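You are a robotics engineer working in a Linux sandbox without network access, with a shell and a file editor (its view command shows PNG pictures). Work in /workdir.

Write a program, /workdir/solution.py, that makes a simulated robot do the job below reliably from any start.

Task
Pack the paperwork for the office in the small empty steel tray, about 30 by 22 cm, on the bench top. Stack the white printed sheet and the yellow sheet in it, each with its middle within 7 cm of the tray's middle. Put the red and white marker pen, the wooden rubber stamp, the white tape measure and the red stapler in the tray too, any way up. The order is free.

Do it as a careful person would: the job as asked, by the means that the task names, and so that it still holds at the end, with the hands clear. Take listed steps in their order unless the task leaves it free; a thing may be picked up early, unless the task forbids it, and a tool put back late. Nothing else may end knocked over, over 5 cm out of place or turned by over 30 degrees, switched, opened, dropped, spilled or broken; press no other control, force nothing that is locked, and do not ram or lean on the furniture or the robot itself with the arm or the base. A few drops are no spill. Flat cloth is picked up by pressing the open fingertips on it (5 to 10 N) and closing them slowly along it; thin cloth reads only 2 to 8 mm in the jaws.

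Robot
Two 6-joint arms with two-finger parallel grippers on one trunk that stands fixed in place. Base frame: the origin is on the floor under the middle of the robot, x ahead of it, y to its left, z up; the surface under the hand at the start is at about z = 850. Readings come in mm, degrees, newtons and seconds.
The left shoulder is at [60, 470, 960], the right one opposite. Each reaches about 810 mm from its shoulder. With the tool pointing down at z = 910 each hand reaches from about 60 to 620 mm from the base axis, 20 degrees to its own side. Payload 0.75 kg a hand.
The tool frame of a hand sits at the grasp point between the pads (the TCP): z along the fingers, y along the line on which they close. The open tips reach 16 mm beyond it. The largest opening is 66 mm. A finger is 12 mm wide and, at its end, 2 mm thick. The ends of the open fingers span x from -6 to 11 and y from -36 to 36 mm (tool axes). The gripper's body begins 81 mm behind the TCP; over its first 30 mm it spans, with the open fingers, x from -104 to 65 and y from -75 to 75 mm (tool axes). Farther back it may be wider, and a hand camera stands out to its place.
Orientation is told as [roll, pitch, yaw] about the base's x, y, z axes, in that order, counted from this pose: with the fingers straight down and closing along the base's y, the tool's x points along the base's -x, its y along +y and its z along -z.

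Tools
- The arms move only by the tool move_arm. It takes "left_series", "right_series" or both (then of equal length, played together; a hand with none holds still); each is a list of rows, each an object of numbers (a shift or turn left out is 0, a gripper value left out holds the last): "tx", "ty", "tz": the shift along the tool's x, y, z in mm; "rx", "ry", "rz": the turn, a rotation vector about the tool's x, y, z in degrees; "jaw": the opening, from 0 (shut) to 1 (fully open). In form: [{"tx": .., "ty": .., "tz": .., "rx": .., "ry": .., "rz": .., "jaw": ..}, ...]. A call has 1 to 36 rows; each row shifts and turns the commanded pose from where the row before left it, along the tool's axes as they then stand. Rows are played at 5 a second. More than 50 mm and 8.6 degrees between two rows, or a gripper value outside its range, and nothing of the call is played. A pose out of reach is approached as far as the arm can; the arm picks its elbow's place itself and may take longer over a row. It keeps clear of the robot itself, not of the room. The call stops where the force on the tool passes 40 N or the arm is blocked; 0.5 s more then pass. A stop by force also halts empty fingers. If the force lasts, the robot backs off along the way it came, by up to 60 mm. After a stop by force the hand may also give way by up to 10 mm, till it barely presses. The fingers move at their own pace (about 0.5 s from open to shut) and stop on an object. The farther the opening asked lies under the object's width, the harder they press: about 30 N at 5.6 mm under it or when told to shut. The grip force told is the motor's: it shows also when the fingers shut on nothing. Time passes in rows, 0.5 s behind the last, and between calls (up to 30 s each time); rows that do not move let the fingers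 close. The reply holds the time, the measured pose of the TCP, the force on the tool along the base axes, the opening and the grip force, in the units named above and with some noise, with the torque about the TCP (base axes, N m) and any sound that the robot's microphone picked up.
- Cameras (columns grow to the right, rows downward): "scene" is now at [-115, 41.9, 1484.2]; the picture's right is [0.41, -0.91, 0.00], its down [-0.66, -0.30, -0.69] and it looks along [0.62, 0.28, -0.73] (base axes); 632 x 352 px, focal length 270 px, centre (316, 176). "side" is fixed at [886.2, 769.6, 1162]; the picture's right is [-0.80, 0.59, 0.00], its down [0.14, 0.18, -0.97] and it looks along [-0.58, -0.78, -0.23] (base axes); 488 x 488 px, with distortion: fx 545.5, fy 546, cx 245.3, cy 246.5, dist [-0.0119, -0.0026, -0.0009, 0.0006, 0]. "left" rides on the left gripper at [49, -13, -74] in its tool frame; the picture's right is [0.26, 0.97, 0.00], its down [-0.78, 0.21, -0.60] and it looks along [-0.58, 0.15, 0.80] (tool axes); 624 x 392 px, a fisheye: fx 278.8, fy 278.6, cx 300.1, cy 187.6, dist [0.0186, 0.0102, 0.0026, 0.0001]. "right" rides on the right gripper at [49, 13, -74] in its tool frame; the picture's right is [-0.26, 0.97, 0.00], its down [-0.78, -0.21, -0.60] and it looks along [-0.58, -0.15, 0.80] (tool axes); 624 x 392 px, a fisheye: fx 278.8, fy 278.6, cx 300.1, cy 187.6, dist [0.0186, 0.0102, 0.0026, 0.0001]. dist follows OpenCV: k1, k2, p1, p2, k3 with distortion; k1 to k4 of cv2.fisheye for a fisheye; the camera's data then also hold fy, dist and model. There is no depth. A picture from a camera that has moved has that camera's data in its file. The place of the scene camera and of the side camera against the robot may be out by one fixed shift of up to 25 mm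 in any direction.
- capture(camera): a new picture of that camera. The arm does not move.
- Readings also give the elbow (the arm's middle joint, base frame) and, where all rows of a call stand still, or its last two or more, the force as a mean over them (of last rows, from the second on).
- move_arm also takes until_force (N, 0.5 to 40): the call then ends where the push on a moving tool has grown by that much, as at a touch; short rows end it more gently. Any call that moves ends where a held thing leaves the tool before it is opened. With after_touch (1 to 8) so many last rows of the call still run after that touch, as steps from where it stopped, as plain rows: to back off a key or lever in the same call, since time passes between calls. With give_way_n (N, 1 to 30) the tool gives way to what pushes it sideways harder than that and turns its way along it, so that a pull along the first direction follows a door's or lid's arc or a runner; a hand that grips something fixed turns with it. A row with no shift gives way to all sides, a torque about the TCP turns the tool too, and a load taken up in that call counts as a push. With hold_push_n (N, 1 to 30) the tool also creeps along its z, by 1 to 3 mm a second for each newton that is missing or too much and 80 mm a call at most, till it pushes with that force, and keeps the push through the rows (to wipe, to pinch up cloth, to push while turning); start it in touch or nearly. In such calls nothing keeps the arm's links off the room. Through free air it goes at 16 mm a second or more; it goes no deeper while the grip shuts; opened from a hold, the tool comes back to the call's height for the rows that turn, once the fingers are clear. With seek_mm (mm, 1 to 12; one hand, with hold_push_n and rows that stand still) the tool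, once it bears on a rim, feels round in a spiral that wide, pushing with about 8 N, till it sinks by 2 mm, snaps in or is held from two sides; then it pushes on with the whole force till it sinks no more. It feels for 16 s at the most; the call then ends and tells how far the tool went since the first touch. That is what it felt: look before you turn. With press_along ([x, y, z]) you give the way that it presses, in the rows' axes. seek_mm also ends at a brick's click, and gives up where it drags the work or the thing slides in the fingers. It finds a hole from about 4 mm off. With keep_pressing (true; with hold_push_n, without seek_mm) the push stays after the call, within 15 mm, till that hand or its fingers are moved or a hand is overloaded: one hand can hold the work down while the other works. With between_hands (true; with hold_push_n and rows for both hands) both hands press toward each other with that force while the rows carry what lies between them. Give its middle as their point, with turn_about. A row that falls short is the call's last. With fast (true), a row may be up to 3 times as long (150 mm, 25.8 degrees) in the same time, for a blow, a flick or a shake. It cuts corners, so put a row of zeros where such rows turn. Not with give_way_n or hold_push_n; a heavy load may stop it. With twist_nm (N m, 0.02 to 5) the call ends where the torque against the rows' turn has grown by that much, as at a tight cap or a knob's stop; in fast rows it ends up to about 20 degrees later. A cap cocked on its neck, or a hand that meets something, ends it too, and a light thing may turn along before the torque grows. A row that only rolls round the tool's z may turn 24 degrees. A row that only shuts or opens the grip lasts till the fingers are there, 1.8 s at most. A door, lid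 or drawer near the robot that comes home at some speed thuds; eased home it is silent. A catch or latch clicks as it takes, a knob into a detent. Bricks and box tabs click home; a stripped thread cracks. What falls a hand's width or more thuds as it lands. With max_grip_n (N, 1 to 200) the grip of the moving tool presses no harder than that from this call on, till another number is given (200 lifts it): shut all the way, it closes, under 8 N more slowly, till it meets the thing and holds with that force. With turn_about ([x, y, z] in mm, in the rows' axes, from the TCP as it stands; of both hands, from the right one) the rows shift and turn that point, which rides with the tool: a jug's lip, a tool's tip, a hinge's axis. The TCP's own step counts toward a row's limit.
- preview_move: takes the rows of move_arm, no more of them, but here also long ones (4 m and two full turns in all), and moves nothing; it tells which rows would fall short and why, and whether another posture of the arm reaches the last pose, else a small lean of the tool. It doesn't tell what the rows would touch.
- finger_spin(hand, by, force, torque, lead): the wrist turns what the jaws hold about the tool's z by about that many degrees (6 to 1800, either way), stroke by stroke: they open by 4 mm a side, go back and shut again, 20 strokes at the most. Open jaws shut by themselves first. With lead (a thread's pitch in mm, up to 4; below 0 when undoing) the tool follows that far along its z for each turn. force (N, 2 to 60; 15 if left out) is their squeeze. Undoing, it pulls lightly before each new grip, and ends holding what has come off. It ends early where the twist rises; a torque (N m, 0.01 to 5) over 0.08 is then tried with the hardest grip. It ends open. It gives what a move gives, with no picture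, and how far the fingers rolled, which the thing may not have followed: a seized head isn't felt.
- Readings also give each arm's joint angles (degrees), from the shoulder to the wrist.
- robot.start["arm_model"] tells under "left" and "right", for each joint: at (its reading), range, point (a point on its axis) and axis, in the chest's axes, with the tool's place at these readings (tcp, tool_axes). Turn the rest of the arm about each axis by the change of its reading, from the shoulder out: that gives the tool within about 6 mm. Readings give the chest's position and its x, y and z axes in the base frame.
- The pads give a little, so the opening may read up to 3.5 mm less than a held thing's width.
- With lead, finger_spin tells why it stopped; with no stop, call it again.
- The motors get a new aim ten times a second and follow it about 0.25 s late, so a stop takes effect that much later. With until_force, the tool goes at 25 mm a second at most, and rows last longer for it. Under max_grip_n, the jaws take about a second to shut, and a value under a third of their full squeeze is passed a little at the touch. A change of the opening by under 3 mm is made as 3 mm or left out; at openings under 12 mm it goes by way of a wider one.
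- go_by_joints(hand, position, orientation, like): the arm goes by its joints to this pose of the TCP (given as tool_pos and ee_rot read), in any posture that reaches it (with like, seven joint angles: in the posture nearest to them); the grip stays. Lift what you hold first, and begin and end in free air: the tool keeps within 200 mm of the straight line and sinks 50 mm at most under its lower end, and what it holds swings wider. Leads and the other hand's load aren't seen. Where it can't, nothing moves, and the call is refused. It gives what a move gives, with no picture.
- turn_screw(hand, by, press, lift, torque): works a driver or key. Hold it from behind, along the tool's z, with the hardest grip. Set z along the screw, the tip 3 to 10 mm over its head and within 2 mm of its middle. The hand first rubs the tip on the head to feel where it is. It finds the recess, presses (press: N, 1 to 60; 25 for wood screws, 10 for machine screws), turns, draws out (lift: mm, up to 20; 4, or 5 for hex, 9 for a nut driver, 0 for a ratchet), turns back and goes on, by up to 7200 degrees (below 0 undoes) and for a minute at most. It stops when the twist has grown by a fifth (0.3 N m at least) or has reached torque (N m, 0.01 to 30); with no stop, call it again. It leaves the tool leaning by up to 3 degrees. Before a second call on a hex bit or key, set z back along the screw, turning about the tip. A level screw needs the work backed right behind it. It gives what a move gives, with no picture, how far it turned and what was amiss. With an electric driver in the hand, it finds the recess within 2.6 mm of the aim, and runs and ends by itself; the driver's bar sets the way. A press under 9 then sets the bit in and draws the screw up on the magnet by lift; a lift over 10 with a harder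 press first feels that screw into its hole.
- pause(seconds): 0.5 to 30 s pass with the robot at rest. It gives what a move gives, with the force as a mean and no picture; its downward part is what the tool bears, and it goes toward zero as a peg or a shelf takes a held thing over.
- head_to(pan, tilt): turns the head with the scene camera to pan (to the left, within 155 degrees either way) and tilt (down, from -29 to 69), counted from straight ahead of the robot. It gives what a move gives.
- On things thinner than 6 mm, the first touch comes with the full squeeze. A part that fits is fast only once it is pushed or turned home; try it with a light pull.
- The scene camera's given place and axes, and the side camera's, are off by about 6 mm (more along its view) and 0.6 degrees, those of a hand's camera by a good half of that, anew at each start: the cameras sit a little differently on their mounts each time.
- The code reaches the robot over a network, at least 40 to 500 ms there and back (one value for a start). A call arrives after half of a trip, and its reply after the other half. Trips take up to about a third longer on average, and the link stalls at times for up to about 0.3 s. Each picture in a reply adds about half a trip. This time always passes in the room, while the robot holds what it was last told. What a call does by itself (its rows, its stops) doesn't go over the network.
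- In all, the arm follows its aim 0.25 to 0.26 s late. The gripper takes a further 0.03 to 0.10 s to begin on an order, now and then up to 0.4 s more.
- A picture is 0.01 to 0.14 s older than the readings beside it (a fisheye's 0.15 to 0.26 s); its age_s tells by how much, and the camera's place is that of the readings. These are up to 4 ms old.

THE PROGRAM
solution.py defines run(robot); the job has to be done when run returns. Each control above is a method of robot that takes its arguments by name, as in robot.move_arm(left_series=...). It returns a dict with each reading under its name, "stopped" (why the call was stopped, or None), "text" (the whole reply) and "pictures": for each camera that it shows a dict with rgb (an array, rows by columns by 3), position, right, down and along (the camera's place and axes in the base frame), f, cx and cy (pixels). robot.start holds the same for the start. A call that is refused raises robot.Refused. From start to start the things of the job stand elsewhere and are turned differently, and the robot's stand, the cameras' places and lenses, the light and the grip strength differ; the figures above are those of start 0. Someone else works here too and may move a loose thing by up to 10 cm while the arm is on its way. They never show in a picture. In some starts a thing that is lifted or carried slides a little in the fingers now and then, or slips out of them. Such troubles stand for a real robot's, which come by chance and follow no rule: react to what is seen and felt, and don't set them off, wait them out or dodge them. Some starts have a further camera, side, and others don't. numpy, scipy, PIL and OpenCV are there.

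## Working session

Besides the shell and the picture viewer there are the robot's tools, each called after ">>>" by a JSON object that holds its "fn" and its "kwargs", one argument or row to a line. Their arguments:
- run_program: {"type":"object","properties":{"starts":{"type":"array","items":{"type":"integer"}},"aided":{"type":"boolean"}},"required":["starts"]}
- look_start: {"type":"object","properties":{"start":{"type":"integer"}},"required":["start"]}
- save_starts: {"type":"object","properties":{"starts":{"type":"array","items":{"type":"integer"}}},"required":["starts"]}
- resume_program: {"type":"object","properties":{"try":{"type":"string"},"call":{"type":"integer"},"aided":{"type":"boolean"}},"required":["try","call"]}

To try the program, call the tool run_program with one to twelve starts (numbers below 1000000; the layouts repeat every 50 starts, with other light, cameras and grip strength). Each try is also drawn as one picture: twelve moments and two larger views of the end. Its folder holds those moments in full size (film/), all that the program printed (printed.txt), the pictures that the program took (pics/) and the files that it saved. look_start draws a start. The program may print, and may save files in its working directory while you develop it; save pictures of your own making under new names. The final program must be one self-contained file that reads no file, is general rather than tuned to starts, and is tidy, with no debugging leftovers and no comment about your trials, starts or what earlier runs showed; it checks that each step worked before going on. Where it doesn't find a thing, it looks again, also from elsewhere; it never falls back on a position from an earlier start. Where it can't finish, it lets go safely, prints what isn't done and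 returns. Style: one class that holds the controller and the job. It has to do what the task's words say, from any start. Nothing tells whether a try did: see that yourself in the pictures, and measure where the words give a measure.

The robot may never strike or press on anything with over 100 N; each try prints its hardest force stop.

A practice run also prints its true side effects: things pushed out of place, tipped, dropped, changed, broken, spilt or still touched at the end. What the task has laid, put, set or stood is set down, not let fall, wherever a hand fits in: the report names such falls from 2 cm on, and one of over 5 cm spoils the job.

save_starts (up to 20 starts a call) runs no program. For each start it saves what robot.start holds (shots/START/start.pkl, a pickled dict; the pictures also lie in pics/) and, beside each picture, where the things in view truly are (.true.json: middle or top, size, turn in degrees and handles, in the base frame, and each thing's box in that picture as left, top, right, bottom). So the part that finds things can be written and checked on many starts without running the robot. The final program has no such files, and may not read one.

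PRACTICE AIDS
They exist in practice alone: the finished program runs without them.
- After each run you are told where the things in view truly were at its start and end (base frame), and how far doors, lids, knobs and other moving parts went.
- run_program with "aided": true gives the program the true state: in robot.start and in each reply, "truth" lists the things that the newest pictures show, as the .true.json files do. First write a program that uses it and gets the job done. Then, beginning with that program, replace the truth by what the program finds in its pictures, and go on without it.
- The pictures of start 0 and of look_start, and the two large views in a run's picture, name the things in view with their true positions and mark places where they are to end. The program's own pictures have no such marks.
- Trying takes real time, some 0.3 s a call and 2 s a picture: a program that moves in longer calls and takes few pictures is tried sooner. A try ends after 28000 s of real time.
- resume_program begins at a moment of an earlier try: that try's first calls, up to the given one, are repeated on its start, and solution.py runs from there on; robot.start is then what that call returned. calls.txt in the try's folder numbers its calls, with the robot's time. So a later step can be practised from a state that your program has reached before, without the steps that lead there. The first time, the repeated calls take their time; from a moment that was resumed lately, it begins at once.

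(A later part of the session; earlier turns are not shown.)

```bash
cd /workdir && ls && wc -l src/* && cat src/60_job.py
```

```text
core.py
exp
pics
runs
shots
solution.py
src
start0
tools
view
  111 src/00_head.py
  206 src/10_motion.py
  182 src/20_camera.py
  175 src/30_find.py
   86 src/40_map.py
  145 src/50_plan.py
  104 src/55_track.py
  176 src/60_job.py
    4 src/90_run.py
 1189 total
    # ------------------------------------------------------------------ handling

    def approach(self, plan, sure):
        """Goes over a thing and corrects the grasp by a picture; False if that belies a place that is not sure."""
        hand, thing = plan.hand, self.things[plan.name]
        above = self.raised(hand, plan.place, plan.axes, plan.hover)
        if not self.travel(hand, self.inverse(hand, above, plan.axes)[0]):
            return False
        self.anchor(hand)
        self.set_opening(hand, plan.opening)
        if not self.confirm(plan.name, self.look(hand)):
            return sure
        seen = self.things[plan.name]
        spin = self.turn("z", seen.yaw - thing.yaw)
        plan.place, plan.axes = seen.place + spin @ (plan.place - thing.place), spin @ plan.axes
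        return True

    def lower_to(self, hand, place, axes, leeway):
        """Comes down to a pose in stages, making up for the arm's lag; False if held up by more than the leeway."""
        for rise, step in ((22, 14), (0, 7)):
            self.take_up_lag(hand)
            for _ in range(2):
                if self.line_to(hand, self.raised(hand, place, axes, rise), axes, step):
                    break
            if self.pose(hand)[0][2] > place[2] + rise + leeway:
                return False
        return True

    def slide_on(self, plan):
        """Slides the fingers, tips first, over the tapering top of a thing whose body is too wide for them."""
        top = self.things[plan.name].axes[:, 2]
        return (self.lower_to(plan.hand, plan.place + 22 * top, plan.axes, 12)
                and self.line_to(plan.hand, plan.place - 18 * top, plan.axes, 4))

    def rub(self, hand, opening):
        """Presses the fingertips on a sheet and slowly moves them together or apart."""
        for _ in range(3):
            self.press(hand, SHEET_PRESS)
            if self.set_opening(hand, opening, step=3.4):
                break
        self.press(hand, -SHEET_PRESS)

    def holds(self, plan):
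        least, most = (0.5, 8) if plan.flat else (0.6 * plan.width, plan.width + 15)
        return least < self.opening(plan.hand) < most

    def take(self, plan):
        """Comes down on a thing and pinches or grips it; returns whether it is held as planned."""
        hand, too_wide = plan.hand, plan.width == FULL_OPENING
        if not (self.slide_on(plan) if too_wide else self.lower_to(hand, plan.place, plan.axes, 12)):
            return False
        if plan.flat:
            self.rub(hand, 0)
            return self.holds(plan)
        self.set_opening(hand, plan.width - 4, step=6)
        self.set_opening(hand, 0)
        return self.holds(plan) and self.off_centre(self.things[plan.name], self.look(hand)) <= 30

    def haul(self, plan):
        """Slides the held thing a little toward the shoulder, by the freest way."""
        inward = (SHOULDER[plan.hand] - plan.place) * (1, 1, 0)
        angles = np.arange(-45, 46, 15)
        steps = 22 * self.turn("z", angles) @ inward / np.linalg.norm(inward) / np.cos(np.radians(angles))[:, None]
        gaps = [self.clearance(plan.field, plan.place + n * steps, plan.axes[None], plan.balls) for n in (1, 2)]
        step = steps[np.argmax(np.min(gaps, 0, initial=30) - abs(angles) / 8)]
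        self.line_to(plan.hand, plan.place, plan.axes, 7)
        plan.place = plan.place + step
        self.note_shift(plan.name, step[:2])
        self.line_to(plan.hand, plan.place, plan.axes, 4)

    def lift(self, plan):
        """Lifts the held thing to the start of its route; if it is too far out for the shoulder, draws it nearer."""
        hand = plan.hand
        for _ in range(7):
            shoulder = self.joints(hand)[1]
            self.line_to(hand, *self.forward(hand, plan.route[0]), 14)
            if not self.holds(plan):
                break
            if self.joints(hand)[1] < plan.route[0][1] + 2.5:
                self.take_up_lag(hand)
                return True
            if self.joints(hand)[1] > shoulder - 1.5:
                self.haul(plan)
                route = self.route(plan)
                plan.route = plan.route if route is None else route
        return False

    def turn_back(self, plan):
        passed = abs(plan.route - self.goal[plan.hand]).sum(1).argmin()
        self.pass_along(plan.hand, self.even_path(plan.hand, plan.route[passed::-1]))

    def deliver(self, plan):
        """Carries the held thing along its route and lowers it, to another spot if the tray has been moved."""
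        hand = plan.hand
        for _ in range(3):
            if not (self.lift(plan) and self.pass_along(hand, plan.route[1:]) and self.holds(plan)):
                break
            if not (plan.in_tray and self.tray_moved(self.look(hand))):
                return self.lower_to(hand, plan.end_place, plan.end_axes, 25) and self.holds(plan)
            self.turn_back(plan)
            amended = self.plan_for(plan.name, [plan])
            if amended is None:
                break
            vars(plan).update(vars(amended))
        return False

    def let_go(self, plan):
        """Opens the fingers, smoothing out a sheet with them, and withdraws upward."""
        hand = plan.hand
        if plan.flat and self.holds(plan):
            self.rub(hand, SHEET_SPREAD)
        else:
            self.set_opening(hand, max(plan.width, self.opening(hand)) + 18, step=5.5)
        place, axes = self.pose(hand)
        self.line_to(hand, self.raised(hand, place, axes, plan.hover), axes, 14)
        self.set_opening(hand, FULL_OPENING)

    def check_delivery(self, plan):
        """Looks where a thing that has been set down really lies; if it is hidden, it counts as where it was let go."""
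        name, thing, view = plan.name, self.things[plan.name], self.look(plan.hand)
        self.things[name] = laid = self.lay(thing.kind, thing.attitude, plan.end_spot, plan.end_yaw)
        if plan.in_tray:
            self.tray_moved(view)
        if plan.flat:
            self.spot_in(name, [view], laid.spot, 130)
        if not (self.packed(name) if plan.flat else self.confirm(name, view)):
            self.spot_in(name, [view] + self.look_around(laid.spot), laid.spot, 130)
        self.things.setdefault(name, laid)

    def transfer(self, plan):
        """Takes a thing and sets it down as planned (True), or else where it was; then finds out where it is."""
        hand = plan.hand
        taken = self.take(plan)
        delivered = taken and self.deliver(plan)
        if taken and not delivered and self.holds(plan):
            self.turn_back(plan)
            self.lower_to(hand, plan.place, plan.axes, np.inf)
        spot = self.pose(hand)[0][:2]
        self.let_go(plan)
        if delivered:
            self.check_delivery(plan)
        else:
            self.seek(plan.name, spot)
        return delivered

    # ------------------------------------------------------------------ the job

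    def pack(self, name):
        """Sets one thing down in the tray, trying other grasps where one fails."""
        tried, sure, set_down = [], False, True
        for _ in range(ATTEMPTS):
            if not {name, "tray"} <= set(self.things) or (self.packed(name) and set_down):
                return
            thing, plan = self.things[name], self.plan(name, tried)
            if plan is None:
                return
            if self.approach(plan, sure):
                tried.append((plan.hand, plan.place, plan.axes))
                set_down = self.transfer(plan)
            else:
                self.seek(name, thing.spot)
            sure = name in self.things and self.apart(self.things[name], thing) < 15

    def do_job(self):
        self.take_stock()
        for group in (SHEETS, SOLIDS):
            for name in group:
                self.pack(name)
            if not all(map(self.packed, group)):
                self.take_stock()
                for name in group:
                    self.pack(name)
        for hand in HANDS:
            self.travel(hand, PARKED)
        left_out = [name for name in ITEMS if not self.packed(name)]
        print("Not in the tray: " + ", ".join(left_out) if left_out else "Everything is in the tray.")
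```

```bash
cd /workdir && cat src/00_head.py
```

```text
"""Packs two sheets, a marker, a stamp, a tape measure and a stapler into the steel tray.

Lengths are in mm, angles in degrees and places in the robot's base frame, unless noted.
"""
from contextlib import suppress
from functools import lru_cache
from itertools import combinations, product
from types import SimpleNamespace

import cv2
import numpy as np
from scipy import ndimage
from scipy.spatial.transform import Rotation

BENCH, UP = 850.0, np.array([0.0, 0.0, 1.0])
HANDS = ("left", "right")

# The arms. Joints: waist, shoulder, elbow, forearm roll, wrist pitch, wrist roll.
SIDE = {"left": -1, "right": 1}
SHOULDER = {hand: np.array([60.0, -470.0 * SIDE[hand], 960.0]) for hand in HANDS}
UPPER_ARM, FOREARM, HAND_LENGTH, ARM_BEND = 305.85, 300.0, 199.75, 11.23
JOINT_LOW = np.array([-60, -60, 22, -150, 10, -171])
JOINT_HIGH = np.array([100, 67, 165, 150, 120, 171])
JOINT_SPARE = 2.8
JOINT_FRICTION = np.array([0.1, 0.85, 0.7, 0.1, 0.5, 0.3])
JOINT_STIFFNESS = np.array([4600.0, 4000.0])  # N mm per degree, shoulder and elbow
FULL_OPENING = 66.0
FINGER = np.array([(x, y, z) for xs, thickness, z in (((-3, 8), 3, 16), ((-36, 29), 24, -48), ((-36, 29), 24, -58))
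                   for x in xs for y in (0, thickness)], float)
PARKED = np.array([-8.0, -12.0, 96.0, 0.0, 96.0, 0.0])
SURVEY = np.array([
    [0, -12, 88, 0, 108, 0], [20, 0, 100, -20, 58, 30], [58, 5, 72, -8, 104, 10], [50, 10, 84, 22, 66, -110],
    [32, 18, 60, -18, 94, -85], [28, 32, 50, 15, 112, -10], [52, 20, 60, 18, 94, 85], [8, 12, 66, 15, 96, 95],
    [-18, 28, 48, 0, 70, 168], [-2, 38, 42, -8, 50, 165], [12, 26, 50, 12, 76, 150], [22, 38, 42, 8, 50, 160],
    [32, 26, 50, -10, 72, 168], [44, 36, 44, 10, 56, 155]], float)
# The rest of the hand, as balls in the tool's axes: rail, camera, bracket and wrist.
BODY = np.array([(x, y, -84, 13) for x in (-14, 14) for y in range(-66, 67, 22)]
                + [(x, y, -74, 11) for x in (40, 56) for y in (-13, 13)]
                + [(x, y, z, 15) for x, z in ((-92, -103), (-68, -113), (-92, -122)) for y in (-24, 0, 24)]
                + [(0, 0, z, 40) for z in (-130, -165, -200)], float)
PAD = np.array([2.5, 0.0, 5.0])
TRAVEL_HEIGHT, HOVER, CARRY_GAP = BENCH + 150, 70.0, 18.0
EASY_REACH, FULL_REACH = 575.0, 594.0  # from shoulder to wrist
SHEET_HOVER, SHEET_SPREAD, SHEET_LEEWAY = 155.0, 60.0, 55.0
SHEET_PRESS = 12.0  # N
ATTEMPTS, NEARBY = 8, 170.0

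# Calibration: how far joint offsets and camera mounts are expected to be out, for hand cameras and the head's.
OFFSET_SPREAD = {True: [1, 0.3, 0.4, 4, 2, 2, 3, 3, 3, 0.3, 0.3, 0.3], False: [1] * 6 + [15, 15, 15, 0.7, 0.7, 0.7]}
SLACK_SPREAD = [0.6, 0.6, 0.6, 0.08, 0.08, 0.08]
PIXEL_SHIFT = 0.5

# The map of the bench.
CELL, MAP_ORIGIN, MAP_SHAPE = 2.0, np.array([150.0, -650.0]), (376, 651)
LAYER, LAYERS = 5.0, 30

# The things, built of parts: colour, the axes in which the part is round, its middle, its half sizes, its pitch.
TRAY_HALF, TRAY_FLOOR = np.array([150.0, 110.0]), 3.0
PARTS = {
    "tray": [("edge", "", (149, 0, 44), (2.5, 102, 1), 0), ("edge", "", (-149, 0, 44), (2.5, 102, 1), 0),
             ("edge", "", (0, 109, 44), (142, 2.5, 1), 0), ("edge", "", (0, -109, 44), (142, 2.5, 1), 0)],
    "sheet": [("white", "", (0, 0, 0), (105, 74, 0), 0)],
    "print": [("ink", "", (0, 0, 10), (88, 60, 0), 0)],
    "stapler": [("red", "", (0, 0, 46), (68, 15.5, 8), 7), ("dark", "", (0, 0, 5), (74, 18, 5), 0)],
    "tape measure": [("dark", "xz", (0, 0, 32), (35, 15, 33), 0), ("dark", "", (0, 0, 15), (35, 15, 16), 0),
                     ("white", "xz", (0, 17, 31), (28, 1, 28), 0), ("white", "xz", (0, -17, 31), (28, 1, 28), 0),
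                     ("white", "xyz", (23, 0, 59), (10, 8, 4), 40), ("dark", "", (0, -18.5, 31), (19, 0, 13), 0)],
    "stamp": [("wood", "", (0, 0, 10), (30, 15, 10), 0), ("wood", "xy", (0, 0, 36), (8, 8, 16), 0),
              ("wood", "xyz", (0, 0, 61), (15.5, 15.5, 17), 0)],
    "marker": [("red", "yz", (44, 0, 9), (23.5, 9, 9), 0), ("red", "yz", (-64, 0, 9), (3.5, 8, 8), 0),
               ("white", "yz", (-21, 0, 9), (39.5, 8, 8), 0)]}
SHEETS = ("white sheet", "yellow sheet")
SOLIDS = ("tape measure", "marker", "stapler", "stamp")
ITEMS = SHEETS + SOLIDS
# The ways a thing can lie, as roll and pitch.
ATTITUDES = {
    "tray": [(0, 0)], "sheet": [(0, 0)], "print": [(0, 0)], "marker": [(0, 0)], "stamp": [(0, 0), (90, 0)],
    "stapler": [(0, 0), (90, 0), (-90, 0)], "tape measure": [(0, 0), (90, 0)]}
GOOD_MATCH = {
    "tray": 0.38, "sheet": 0.5, "print": 0.3, "marker": 0.55, "stamp": 0.55, "stapler": 0.5, "tape measure": 0.45}
YELLOW_TINT = 0.2
GUESSES = {"tray": 1, "sheet": 1, "print": 1, "marker": 6, "stamp": 6, "stapler": 3, "tape measure": 25}
# Where a thing can be gripped: point, the axis along which the fingers close (None for any), width, penalty.
GRIPS = {
    "sheet": [((x, y, 0), 0, 6, (x / 16) ** 2 + (y / 14) ** 2)
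              for x, y in [*product((0, -15, 15, -30, 30), (0, -15, 15)), (0, -45), (0, 45), (-65, 0), (65, 0)]],
    "marker": [((x, 0, 9), 1, 17, abs(x) / 12) for x in (0, -15, 15, -35, 35)],
    "stamp": [((0, 0, 60), None, 31, 0)],
    "stapler": [((x, 0, 41 - x / 8), 1, 33, ((x - 5) / 22) ** 2) for x in (5, -15, 25, -40, 50)]
    + [((25, 0, 26), 2, 52, 0)],
    "tape measure": [((0, 0, 42), 1, 34, 0), ((0, 0, 53), 1, 34, 1), ((-16, 0, 48), 1, 34, 2), ((16, 0, 48), 1, 34, 2),
                     ((0, 0, 51), 0, FULL_OPENING, 10)]}


class Packer:
    """The controller and the job."""

    def __init__(self, robot):
        self.robot = robot
        self.reply = robot.start
        self.offsets = {camera: np.zeros(12) for camera in HANDS + ("scene",)}
        self.aim = {hand: self.read_pose(hand) for hand in HANDS}
        self.goal = {hand: self.joints(hand) for hand in HANDS}
        self.lead, self.trim = ({hand: np.zeros(6) for hand in HANDS} for _ in range(2))
        self.things, self.ground, self.front = {}, np.zeros(MAP_SHAPE), np.inf
        self.mount = {}
        for hand in HANDS:
            place, axes = self.read_pose(hand)
            picture = robot.start["pictures"][hand]
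            self.mount[hand] = (axes.T @ (picture["position"] - place), axes.T @ self.picture_axes(picture))

020: tumbling by dragging the top edge fails (tape just slides). Next: slide jaws on from the round end
021: slide-on from the round end with 20 deg lean (tips leading) HOLDS the flat tape (65.2). Implemented as slide_on()
```

```bash
cd /workdir && cat src/55_track.py src/50_plan.py
```

```text
    # ------------------------------------------------------------------ keeping track of things

    @staticmethod
    def apart(first, second):
        return np.linalg.norm(first.spot - second.spot)

    def note_shift(self, name, shift):
        thing = self.things[name]
        self.things[name] = self.lay(thing.kind, thing.attitude, thing.spot + shift, thing.yaw)

    def packed(self, name):
        if name not in self.things or "tray" not in self.things:
            return False
        if name in SHEETS:
            return self.apart(self.things[name], self.things["tray"]) < SHEET_LEEWAY
        return self.tray_margin(self.surface(self.things[name])).min() > -6

    def spot_in(self, name, views, near=(0, 0), reach=np.inf):
        """Looks for a thing in these views, within reach of a spot; notes a good match and returns the best."""
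        def allowed(spots):
            return (np.linalg.norm(spots - near, axis=-1) < reach) & (spots[..., 0] > 200) & (spots[..., 0] < 860)

        def on_bare_bench(spots):
            taken = [self.things[other].spot for other in ("tray",) + SHEETS if other in self.things]
            return np.all([allowed(spots)] + [np.linalg.norm(spots - spot, axis=-1) > 150 for spot in taken], 0)

        self.things.pop(name, None)
        match = self.find("sheet", views, on_bare_bench) if name in SHEETS else self.find(name, views, allowed)
        if self.good(match):
            self.things[name] = match
        elif name in SHEETS and "tray" in self.things:
            # Paper hardly stands out from the steel, but its print does.
            ink = self.find("print", views, lambda spots: allowed(spots) & (self.tray_margin(spots) > -60))
            if self.good(ink) and SHEETS[int(self.tint(ink, views) > YELLOW_TINT)] == name:
                self.things[name] = self.lay("sheet", ink.attitude, ink.spot, ink.yaw)
        return match

    def seek_widely(self, name, views):
        """Looks for a thing all over the bench, and takes a closer look at a doubtful match."""
        match = self.spot_in(name, views)
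        if match and name not in self.things:
            self.spot_in(name, self.look_around(match.spot), match.spot, NEARBY)

    def seek(self, name, near):
        """Finds a thing anew: first around a spot, then all over the bench."""
        self.spot_in(name, self.look_around(near), near, NEARBY)
        if name not in self.things:
            self.seek_widely(name, self.survey())

    def confirm(self, name, view):
        """Whether a view shows the thing where it is thought to be; if so, its place is corrected."""
        thing = self.things[name]
        close = self.fit(thing, [view], np.degrees(np.arange(-6, 7, 2) / thing.radius), 16, 1.5, leash=50)
        loose = self.fit(thing, [view], [0], 70, 2.0, leash=500)
        if not self.good(close, 0.8) or self.apart(close, thing) > 12 or self.apart(loose, thing) > 28:
            return False
        self.things[name] = close
        return True

    def off_centre(self, thing, view):
        """By how much a gripped thing with red parts lies along its length from where it should."""
        shifts, errors = np.arange(-60, 61, 10), []
        for shift in shifts:
            drawing = np.zeros_like(view.clear)
            for colour, points in self.shape(thing.kind, 10):
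                if colour == "red":
                    pixels = self.project(view, thing.place + (points + (shift, 0, 0)) @ thing.axes.T)
                    cv2.fillConvexPoly(drawing, cv2.convexHull(np.int32(pixels)), 1)
            errors.append(500 + np.count_nonzero((drawing != (self.colours(view)["red"] > 100)) * view.clear))
        return abs(shifts[np.argmin(errors * (1 + (shifts / 50) ** 2))])

    def tray_moved(self, view):
        """Whether the tray has been moved; if so, notes the new place of it and of what it holds."""
        old = self.things["tray"]
        in_place = self.confirm("tray", view)
        self.things["tray"] = old
        if in_place:
            return False
        views = [view, self.look("scene")]
        new = self.refine(self.fit(old, views, range(-24, 25, 2), 111, 3.0), views)
        if not self.good(new, 0.8) or new.score < self.refine(old, views).score + 0.1:
            return False
        for name in filter(self.packed, ITEMS):
            self.note_shift(name, new.spot - old.spot)
        self.things["tray"] = new
        return True

    def take_stock(self):
        """Surveys the bench, calibrates, finds the tray and what is not in it yet, and maps all else."""
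        views = self.survey()
        if not self.calibrate(views):
            return
        wanted = [name for name in ITEMS if not self.packed(name)]
        self.things = {name: self.things[name] for name in ITEMS if name not in wanted}
        for name in ["tray"] + wanted:
            self.seek_widely(name, views)
        found = [self.things[name] for name in wanted if name in self.things]
        sheets = [thing for thing in found if thing.kind == "sheet"]
        if len(sheets) == len(SHEETS):
            self.things.update(zip(SHEETS, sorted(sheets, key=lambda sheet: self.tint(sheet, views))))
        if found and "tray" in self.things:
            self.front = min(self.front, *(self.surface(thing)[:, 0].min() for thing in found))
            self.ground = self.map_ground(views)

    # ------------------------------------------------------------------ planning

    def tray_margin(self, points):
        """How far points lie inside the tray's walls; negative outside."""
        tray = self.things["tray"]
        return (TRAY_HALF - abs((points[..., :2] - tray.spot) @ tray.axes[:2, :2])).min(-1)

    @staticmethod
    def raised(hand, places, axes, rise, limit=FULL_REACH):
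        """Where the tool comes from or goes to: above these places, in the plane of its pads, and within reach."""
        way = UP - axes[..., 2:, 1] * axes[..., 1]
        low = places - axes[..., 2] * HAND_LENGTH - SHOULDER[hand]
        high = low + rise * way / way[..., 2:]
        limit = np.maximum(np.linalg.norm(low, axis=-1, keepdims=True) + rise / 100, limit)
        share = np.sqrt(limit ** 2 - high[..., 2:] ** 2) / np.linalg.norm(high[..., :2], axis=-1, keepdims=True)
        return places + high - low - high * (1, 1, 0) * np.maximum(1 - share, 0)

    def strain(self, hand, places, axes):
        """A penalty for poses near the arm's limits; infinite where the pose or the way to it is out of reach."""
        joints, reached = self.inverse(hand, np.stack([places, self.raised(hand, places, axes, HOVER)]), axes)
        read = joints - self.offsets[hand][:6]
        spare = np.minimum(read - JOINT_LOW, JOINT_HIGH - read).min((0, -1))
        penalty = (np.maximum(46 - joints[0, ..., 2], 0) / 8) ** 2 + np.maximum(6 - spare, 0) / 2
        return np.where(reached.all(0), penalty, np.inf)

    def crowding(self, hand, field, places, axes, balls, wanted):
        """A penalty for coming nearer to obstacles than wanted, at these poses or on the way to them."""
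        way = [self.raised(hand, places, axes, rise) for rise in (0, 20, 45)]
        gap = np.min([self.clearance(field, stage, axes, balls) for stage in way], 0)
        return 4 * (1 - np.clip(gap / wanted, 0, 1)) ** 2 + 3 * np.maximum(4 - gap, 0)

    def grasps(self, hand, thing, field, others):
        """The better ways for a hand to take a thing."""
        flexible = thing.kind in ("stapler", "tape measure") and thing.attitude == (0, 0)
        leans = np.array(list(product(range(-60, 61, 5), range(-40, 41, 8) if flexible else [0],
                                      (0, -10, 10, -20, 20) if flexible else [0])))
        turns = self.turn("z", leans[:, 2]) @ self.turn("x", leans[:, 1]) @ self.turn("y", 180 + leans[:, 0])
        awkward = (leans[:, 0] / (20 if thing.kind == "sheet" else 30)) ** 2 + abs(leans) @ (0, 1 / 5, 1 / 7)
        floor = BENCH + TRAY_FLOOR * (self.tray_margin(thing.spot) > 0) + (1 if thing.kind == "sheet" else 3)
        options = []
        for point, closing, width, penalty in GRIPS[thing.kind]:
            if closing is None:
                headings = np.arange(0, 360, 15)
            elif abs(thing.axes[2, closing]) < 0.3:
                headings = np.degrees(np.arctan2(*thing.axes[1::-1, closing])) + np.array([90, -90])
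            else:
                continue
            axes = (self.turn("z", headings)[:, None] @ turns).reshape(-1, 3, 3)
            places = thing.place + thing.axes @ point - axes @ PAD
            opening = min(width + 30, FULL_OPENING)
            balls = self.hand_balls(opening)
            places[:, 2] = np.maximum(places[:, 2], floor - (axes[:, 2] @ balls[balls[:, 3] == 0, :3].T).min(1))
            costs = penalty + np.tile(awkward, len(headings)) + self.strain(hand, places, axes)
            if width == FULL_OPENING:
                costs[axes[..., 2] @ thing.axes[:, 2] > -0.3] = np.inf
            keep = np.flatnonzero(np.isfinite(costs))
            costs[keep] += (self.crowding(hand, field, places[keep], axes[keep], balls, 9)
                            + self.crowding(hand, others, places[keep], axes[keep], balls, 20))
            options += [SimpleNamespace(hand=hand, place=places[n], axes=axes[n], width=width, opening=opening,
                                        cost=costs[n], lean=leans[n % len(leans)]) for n in keep]
        options.sort(key=lambda grasp: grasp.cost)
        return [grasp for pitch in set(leans[:, 0]) for grasp in [g for g in options if g.lean[0] == pitch][:3]]

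    def resting_places(self, thing, in_tray):
        """Spots, turns about the vertical and penalties for setting a thing down in the tray or else beside it."""
        tray = self.things["tray"]
        if in_tray:
            step = 8 if thing.kind == "sheet" else 14
            spots = tray.spot + step * np.array(list(product(range(-9, 10), range(-6, 7)))) @ tray.axes[:2, :2].T
        else:
            spots = np.array(list(product(self.front + np.arange(10, 280, 18), tray.spot[1] - np.arange(130, 400, 18))))
        yaws = np.add.outer((0, 180), range(-12, 13, 4)).ravel() if thing.kind == "sheet" else np.arange(0, 360, 15)
        turns = np.tile(tray.yaw + yaws - thing.yaw, len(spots))
        spots = spots.repeat(len(yaws), 0)
        rim = cv2.convexHull(np.float32(self.surface(thing)[:, :2] - thing.spot))[:, 0]
        rims = spots[:, None] + rim @ self.turn("z", -turns)[:, :2, :2]
        reach = spots - SHOULDER["left"][:2]
        distance = np.linalg.norm(reach, axis=1)
        if in_tray:
            keep = self.tray_margin(rims).min(1) > 10
            if thing.kind == "sheet":
                costs = (np.linalg.norm(spots - tray.spot, axis=1) / 30) ** 2
            else:
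                costs = (900 - np.linalg.norm(spots - SHOULDER["right"][:2], axis=1)) / 250
                costs += abs(self.tray_margin(spots) - 75) / 40
        else:
            keep = rims[..., 0].min(1) > self.front - 15
            across = np.sin(np.radians(thing.yaw + turns) - np.arctan2(reach[:, 1], reach[:, 0]))
            costs = 7 + np.maximum(distance - 550, 0) / 40 * (1 + 2 * across ** 2)
        return spots[keep], turns[keep], costs[keep]

    def route(self, plan):
        """The lowest free way from the grasp to the release that keeps the thing level, as joint angles, or None."""
        hand, ends = plan.hand, ((plan.place, plan.axes), (plan.end_place, plan.end_axes))
        rolls = [self.inverse(hand, *end)[0] @ (1, 0, 0, 0, 0, -1) * SIDE[hand] for end in ends]
        turn = plan.turn + 360 * round((rolls[1] - rolls[0] - plan.turn) / 360)
        for rise in [SHEET_HOVER] if plan.flat else [30, 48, 66, 84, 102, 130]:
            start, end = (self.raised(hand, place, axes, rise, limit) - axes[:, 2] * HAND_LENGTH
                          for (place, axes), limit in zip(ends, (EASY_REACH, FULL_REACH)))
            shares = np.r_[0, self.ease(np.linalg.norm(end - start) / 26 + abs(turn) / 8)]
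            axes = self.turn("z", shares * turn) @ plan.axes
            places = start + shares[:, None] * (end - start) + axes[..., 2] * HAND_LENGTH
            joints, reached = self.inverse(hand, places, axes)
            if (reached.all() and abs(np.diff(joints, axis=0)).max() < 40
                    and self.clearance(plan.field, places, axes, plan.balls).min() > CARRY_GAP):
                return joints
        return None

    def plan_for(self, name, grasps):
        """The best way to bring a thing by one of these grasps into the tray, or else nearer to it; or None."""
        thing, field = self.things[name], self.distances(without=name)
        resting = {in_tray: self.resting_places(thing, in_tray) for in_tray in (True, False)}
        best, bound = None, 60
        for grasp, in_tray in product(sorted(grasps, key=lambda grasp: grasp.cost), resting):
            hand, (spots, turns, costs) = grasp.hand, resting[in_tray]
            spins, foot = self.turn("z", turns), np.r_[thing.spot, BENCH]
            places = np.insert(spots, 2, BENCH + TRAY_FLOOR * in_tray, axis=1) + spins @ (grasp.place - foot)
            axes = spins @ grasp.axes
            roll = self.inverse(hand, places, axes)[0][:, 5] - self.inverse(hand, grasp.place, grasp.axes)[0][5]
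            costs = costs + grasp.cost + self.strain(hand, places, axes) + abs(roll) / 150
            keep = np.flatnonzero(costs < bound)
            load = np.insert((self.surface(thing, 22) - grasp.place) @ grasp.axes, 3, 0, axis=1)
            balls = np.r_[self.hand_balls(grasp.width + 18), load]
            costs[keep] += self.crowding(hand, field, places[keep], axes[keep], balls, 20)
            for n in keep[np.argsort(costs[keep])[:12]]:
                if costs[n] >= bound:
                    break
                plan = SimpleNamespace(**dict(
                    vars(grasp), end_place=places[n], end_axes=axes[n], end_spot=spots[n], end_yaw=thing.yaw + turns[n],
                    turn=turns[n], in_tray=in_tray, field=field, balls=balls, name=name, flat=name in SHEETS,
                    hover=SHEET_HOVER if name in SHEETS else HOVER))
                plan.route = self.route(plan)
                if plan.route is not None:
                    best, bound = plan, costs[n]
        return best

    def plan(self, name, tried):
        """The best plan for a thing among all grasps, with those like the ones tried counting as worse."""
        fields = self.distances(), self.distances(without=name)
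        grasps = [grasp for hand in HANDS for grasp in self.grasps(hand, self.things[name], *fields)]
        for grasp, (hand, place, axes) in product(grasps, tried):
            if grasp.hand == hand and np.linalg.norm(grasp.place - place) < 20:
                grasp.cost += max(1.5 - np.linalg.norm(self.untwist(axes.T @ grasp.axes)) / 20, 0)
        return self.plan_for(name, grasps)
```

```bash
cd /workdir && cat src/30_find.py src/40_map.py
```

```text
    # ------------------------------------------------------------------ finding things

    def colours(self, view):
        """For each colour of the models, how strongly each pixel shows it, judged against the grey of the bench."""
        if not hasattr(view, "colours"):
            logs = np.log(view.rgb.astype(np.float32) + 8)
            pixels = self.project(view, self.grid(BENCH)[50:280:4, ::4])
            samples = self.sample(logs, pixels)[self.sample(view.clear, pixels) > 0]
            red, green, blue = cv2.split(logs - np.median(samples if len(samples) else logs[view.clear > 0], 0))
            light, redness, yellowness = (red + green + blue) / 3, red - green, green - blue
            slope = ndimage.gaussian_gradient_magnitude(light, 0.8)
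            view.light = cv2.GaussianBlur(light, (0, 0), 0.7)
            strokes = cv2.morphologyEx(view.light, cv2.MORPH_BLACKHAT, np.ones((5, 5)))
            strokes *= view.light + strokes > 0.15
            disc = cv2.getStructuringElement(cv2.MORPH_ELLIPSE, (25, 25))
            blocks = cv2.morphologyEx(cv2.morphologyEx(strokes, cv2.MORPH_CLOSE, disc), cv2.MORPH_OPEN, disc)
            strengths = {
                "ink": blocks / 0.02 - 0.8,
                "yellow": cv2.blur(yellowness, (3, 3)) / 0.25,
                "red": (redness - abs(yellowness) - 0.15) / 0.3,
                "wood": np.min([redness - 0.03, yellowness - 0.08, 0.42 - redness, 0.62 - yellowness], 0) / 0.08,
                "dark": (1 - np.tanh(light / 0.35 + 1)) / 2 - np.maximum(redness - 0.15, 0) / 0.2,
                "white": (light + 0.1) / 0.6,
                "edge": cv2.GaussianBlur(slope / (slope + 0.05), (0, 0), 1)}
            view.colours = {colour: np.uint8(255 * np.clip(value, 0, 1)) for colour, value in strengths.items()}
        return view.colours

    @lru_cache(maxsize=None)
    def shape(self, kind, spacing=None):
        """A thing's parts as colours and surface points: so far apart, or else just enough for their outlines."""
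        parts = []
        for colour, rounded, middle, half, pitch in PARTS[kind]:
            rounded = np.array([axis in rounded for axis in "xyz"])
            counts = 2 + 3 * rounded if spacing is None else 2 + np.int32(np.multiply(half, 2 / spacing))
            points = np.array(list(product(*(np.linspace(-1, 1, count) for count in counts))))
            points = points[abs(points).max(1) == 1]
            if rounded.any():
                ring = points[:, rounded]
                points[:, rounded] *= (abs(ring).max(1) / (np.linalg.norm(ring, axis=1) + 1e-9))[:, None]
            parts.append((colour, middle + (points * half) @ self.turn("y", pitch).T))
        return parts

    def outline(self, kind, spacing=None):
        return np.concatenate([points for _, points in self.shape(kind, spacing)])

    def surface(self, thing, spacing=None):
        return thing.place + self.outline(thing.kind, spacing) @ thing.axes.T

    def lay(self, kind, attitude, spot=(0, 0), yaw=0.0):
        """A thing resting on the bench with its middle over a spot."""
        axes = self.turn("y", attitude[1]) @ self.turn("x", attitude[0])
        points = self.outline(kind) @ axes.T
        foot = np.r_[(points.min(0) + points.max(0))[:2] / 2, min(points[:, 2].min(), 0)]
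        parts = [(colour, points @ axes.T - foot) for colour, points in self.shape(kind)]
        radius = np.linalg.norm((points - foot)[:, :2], axis=1).max()
        return SimpleNamespace(
            kind=kind, attitude=attitude, spot=np.array(spot, float), yaw=yaw, parts=parts, score=0.0,
            place=np.r_[spot, BENCH] - self.turn("z", yaw) @ foot, axes=self.turn("z", yaw) @ axes,
            level=max(parts[0][1][:, 2].mean(), parts[0][1][:, 2].max() - 8), radius=radius, halo=max(6, radius / 10))

    def patterns(self, thing, yaws, eye, cell):
        """How a thing looks from an eye at each yaw, as part numbers drawn on the plane at the thing's level."""
        outlines, depths = [], []
        for _, points in thing.parts:
            rays = points @ self.turn("z", -yaws) - eye
            outlines.append((eye + rays * (thing.level - eye[2]) / np.minimum(rays[..., 2:], -30))[..., :2] / cell)
            depths.append(np.linalg.norm(rays.mean(1), axis=1))
        half = int(max(abs(outline).max() for outline in outlines) + thing.halo / cell) + 1
        drawings = np.zeros((len(yaws), 2 * half + 1, 2 * half + 1), np.uint8)
        for n, drawing in enumerate(drawings):
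            for k in np.argsort([-depth[n] for depth in depths]):
                hull = cv2.convexHull(np.int32(16 * (outlines[k][n, :, ::-1] + half)))
                cv2.fillConvexPoly(drawing, hull, 1 + int(k), shift=4)
        return half, drawings

    @staticmethod
    def coloured(thing, drawings, colour):
        return np.array([False] + [part[0] == colour for part in thing.parts])[drawings]

    @staticmethod
    def contrast(image, mask, clear, halo):
        """For each shift of a mask, how clearly it stands out from its halo (up to 1); and how much is in sight."""
        reach = 2 * round(halo) + 1
        ring = (cv2.dilate(np.uint8(mask), np.ones((reach, reach))) > mask) & clear
        inside = mask & clear
        if not ring.any() or not inside.any():
            return 0.0, 0.0
        kernel, image = np.float32(inside / inside.sum() - ring / ring.sum()) / 2, np.float32(image) / 255
        step, mean, square = (cv2.matchTemplate(values, weights, cv2.TM_CCORR)
                              for values, weights in ((image, kernel), (image, abs(kernel)), (image ** 2, abs(kernel))))
        return step / np.sqrt(square - mean ** 2 + 0.01), min(ring.sum(), inside.sum())

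    def share_in_sight(self, view, thing):
        pixels = self.project(view, self.surface(thing, 20)[None])
        return self.sample(view.clear, pixels).mean()

    def fit(self, thing, views, yaws, search, cell, leash=np.inf):
        """The thing shifted and turned so that it matches the views best; a shift by the leash costs a full score."""
        yaws, steps = thing.yaw + np.array(yaws, float), round(search / cell)
        scores, weights = np.zeros((len(yaws), 2 * steps + 1, 2 * steps + 1)), np.full(len(yaws), 150 / cell ** 2)
        for view in views:
            half, drawings = self.patterns(thing, yaws, view.place - np.r_[thing.spot, BENCH], cell)
            cells = (np.moveaxis(np.indices([2 * (half + steps) + 1] * 2), 0, -1) - half - steps) * cell + thing.spot
            pixels = self.project(view, np.insert(cells, 2, BENCH + thing.level, axis=2))
            clear = self.sample(view.clear, pixels)
            for colour in dict(thing.parts):
                image = self.sample(self.colours(view)[colour], pixels) * clear
                for n, mask in enumerate(self.coloured(thing, drawings, colour)):
                    score, weight = self.contrast(image, mask, clear[steps:-steps, steps:-steps] > 0, thing.halo / cell)
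                    scores[n] += weight * score
                    weights[n] += weight
        scores /= weights[:, None, None]
        scores -= (((np.indices(scores.shape[1:]) - steps) * cell / leash) ** 2).sum(0)
        n, i, j = np.unravel_index(scores.argmax(), scores.shape)
        best = self.lay(thing.kind, thing.attitude, thing.spot + (np.array([i, j]) - steps) * cell, yaws[n] % 360)
        best.score = scores[n, i, j]
        return best

    def refine(self, thing, views):
        turn, flips = np.degrees(1 / thing.radius), (0, 180) if thing.radius < 100 else (0,)
        thing = self.fit(thing, views, np.add.outer(flips, turn * np.arange(-9, 10, 3)).ravel(), 16, 2.0)
        return self.fit(thing, views, turn * np.arange(-2, 3), 3, 1.0)

    def best_views(self, thing, views):
        """The few views that show a thing nearest and most fully."""
        rays = np.array([view.place - thing.place for view in views])
        shares = np.array([self.share_in_sight(view, thing) for view in views])
        worth = shares ** 2 * rays[:, 2] ** 2 / np.linalg.norm(rays, axis=1) ** 3
        return [views[n] for n in np.argsort(-worth)[:5] if shares[n] > 0.4]

    def guesses(self, thing, views, allowed, count):
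        """The likeliest places of a thing, judged by its main colour in a mosaic of the views."""
        points, cell, colour = self.grid(BENCH + thing.level)[::2, ::2], 2 * CELL, thing.parts[0][0]
        mosaic, weights = np.zeros(points.shape[:2]), np.full(points.shape[:2], 1e-9)
        for view in views:
            pixels, rays = self.project(view, points), view.place - points
            weight = self.sample(view.clear, pixels) * (rays[..., 2] / np.linalg.norm(rays, axis=2)) ** 3
            mosaic += weight * self.sample(self.colours(view)[colour], pixels)
            weights += weight
        yaws = np.arange(0, 360, 15) if thing.radius < 100 else np.arange(0, 180, 3)
        half, drawings = self.patterns(thing, yaws, np.array([0, 0, 1e5]), cell)
        mosaic = np.pad(mosaic / weights, half)
        pieces = [drawings == k for k in (1, 2, 3, 4)] if colour == "edge" else [self.coloured(thing, drawings, colour)]
        scores = np.array([np.min([self.contrast(mosaic, mask, True, thing.halo / cell)[0] for mask in masks], 0)
                           for masks in zip(*pieces)])
        best = np.where(allowed(points[..., :2]), scores.max(0), 0)
        for _ in range(count):
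            i, j = np.unravel_index(best.argmax(), best.shape)
            if best[i, j] > 0.04:
                yield self.lay(thing.kind, thing.attitude, points[i, j, :2], yaws[scores[:, i, j].argmax()])
            best[np.linalg.norm(points - points[i, j], axis=2) < 45] = 0

    def tint(self, thing, views):
        """How yellow the yellowest parts of a thing are."""
        values = [0.0]
        for view in self.best_views(thing, views):
            pixels = self.project(view, self.surface(thing, 10)[None])
            values += list(self.sample(self.colours(view)["yellow"], pixels)[self.sample(view.clear, pixels) > 0])
        return np.percentile(values, 90) / 255

    @staticmethod
    def good(match, share=1.0):
        return match is not None and match.score > share * GOOD_MATCH[match.kind]

    def find(self, kind, views, allowed):
        """The best match for a thing among the spots that are allowed, or None."""
        matches = []
        for attitude in ATTITUDES[kind]:
            for guess in self.guesses(self.lay(kind, attitude), views, allowed, GUESSES[kind]):
                chosen = self.best_views(guess, views)
                matches.append(self.fit(guess, chosen[:3], range(0, 360, 18), 39, 3.0) if guess.radius < 100 else guess)
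        matches = sorted(matches, key=lambda match: -match.score)[:2]
        matches = [self.refine(match, self.best_views(match, views)) for match in matches]
        return max(matches, key=lambda match: match.score, default=None)

    # ------------------------------------------------------------------ obstacles

    def background_pixels(self, view):
        """The clear pixels of a view that show neither a thing of the job nor the gap in front of the bench."""
        clear = view.clear.copy()
        solids = [self.surface(thing, 20) for thing in self.things.values()]
        solids = [np.r_[points, points * (1, 1, 0) + (0, 0, BENCH)] for points in solids]
        solids += [np.array(list(product((x, x + 100), (y, y + 100), [BENCH])))
                   for x in self.front - np.array([110, 210, 310]) for y in range(-900, 900, 100)]
        for points in solids:
            if ((points - view.place) @ view.axes[:, 2]).min() > 0:
                cv2.fillConvexPoly(clear, cv2.convexHull(np.int32(self.project(view, points))), 0)
        return cv2.erode(clear, np.ones((5, 5)))

    def disagreement(self, views, masks, height):
        """For each cell of the map, how unlike the views are in texture and brightness at this height."""
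        points, sums = self.grid(height), np.zeros((6,) + MAP_SHAPE, np.float32)
        for view, mask in zip(views, masks):
            pixels, rays = self.project(view, points), np.float32(view.place) - points
            light = self.sample(view.light, pixels)
            band = cv2.GaussianBlur(light, (0, 0), 0.8) - cv2.GaussianBlur(light, (0, 0), 2.2)
            band /= np.sqrt(cv2.GaussianBlur(band * band, (0, 0), 2.5) + 2e-5)
            steepness = rays[..., 2] / np.sqrt(np.einsum("ijk,ijk->ij", rays, rays))
            weight = cv2.erode(self.sample(mask, pixels), np.ones((7, 7))) * np.clip(3 * steepness - 1.2, 0, 1)
            light = np.tanh(light / 0.6)
            sums += weight, weight ** 2, weight * band, (weight * band) ** 2, weight * light, weight * light ** 2
        pairs = sums[0] ** 2 - sums[1] + 2
        likeness = (sums[2] ** 2 - sums[3]) / pairs
        spread = np.sqrt((sums[5] * sums[0] - sums[4] ** 2 + 0.12) / pairs)
        return cv2.GaussianBlur(0.6 * spread - likeness, (0, 0), 1.5)[::2, ::2], sums[0, ::2, ::2] > 1.5

    def map_ground(self, views):
        """The heights of everything else on the bench, by a plane sweep with semi-global smoothing."""
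        masks = [self.background_pixels(view) for view in views]
        costs, seen = map(np.dstack, zip(*(self.disagreement(views, masks, BENCH + LAYER * k) for k in range(26))))
        costs[..., 0] -= np.where(seen[..., 0], 0.06, 0.3)
        totals = np.zeros_like(costs)
        for quarter in range(4):
            run = np.zeros_like(np.rot90(costs, quarter)[0])
            for cost, total in zip(np.rot90(costs, quarter), np.rot90(totals, quarter)):
                run = cost + np.minimum(np.minimum(run, ndimage.minimum_filter1d(run, 3) + 0.15), 1)
                run -= run.min(1, keepdims=True)
                total += run
        heights = ndimage.grey_opening(LAYER * totals.argmin(2), 3)
        heights = heights.repeat(2, 0).repeat(2, 1)[:MAP_SHAPE[0], :MAP_SHAPE[1]]
        heights[(heights <= 2 * LAYER) | (self.tray_margin(self.grid(BENCH)) > -20)] = 0
        for thing in self.things.values():
            heights[self.cells(self.surface(thing, 1.3))] = 0
        return heights

    @staticmethod
    def cells(points):
        return tuple(np.clip(np.int32((points[..., k] - MAP_ORIGIN[k]) / CELL + 0.5), 0, MAP_SHAPE[k] - 1)
                     for k in (0, 1))

    def distances(self, without=None):
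        """Distance to the nearest obstacle, in layers over the map; negative inside."""
        heights = self.ground.copy()
        for name, thing in self.things.items():
            if name != without and thing.kind != "sheet":
                points = self.surface(thing, 1.3)
                np.maximum.at(heights, self.cells(points), points[:, 2] - BENCH)
        field = np.full((LAYERS,) + MAP_SHAPE, 60, np.float32)
        for k in range(LAYERS):
            solid = np.uint8(heights > LAYER * max(k - 0.5, 0))
            outside, inside = (CELL * cv2.distanceTransform(mask, cv2.DIST_L2, 5).clip(0, 30)
                               for mask in (1 - solid, solid))
            field[k] = np.minimum(field[k], outside - np.minimum(inside, solid * (heights - LAYER * k)))
            for above in range(1, min(LAYERS - k, 12)):
                field[k + above] = np.minimum(field[k + above], np.hypot(outside, LAYER * above))
        return field

    @staticmethod
    def hand_balls(opening):
        """The hand as balls (x, y, z, radius) in the tool's axes."""
        edges = np.r_[np.linspace(FINGER[:4], FINGER[4:8], 10).reshape(-1, 3), FINGER[8:]] + (0, opening / 2, 0)
        return np.r_[np.insert(np.r_[edges, edges * (1, -1, 1)], 3, 0, axis=1), BODY]

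    def clearance(self, field, places, axes, balls):
        """For each tool pose, the least gap between the balls and an obstacle, or the hand's body and the bench."""
        points = np.float32(places)[:, None] + np.float32(balls[:, :3]) @ np.float32(np.swapaxes(axes, 1, 2))
        heights = points[..., 2] - BENCH
        gaps = field[(np.clip(np.int32(heights / LAYER + 0.5), 0, LAYERS - 1),) + self.cells(points)]
        gaps = gaps + np.maximum(heights - LAYER * LAYERS, 0)
        return (np.where(balls[:, 3] > 0, np.minimum(gaps, heights), gaps) - balls[:, 3]).min(1)
```

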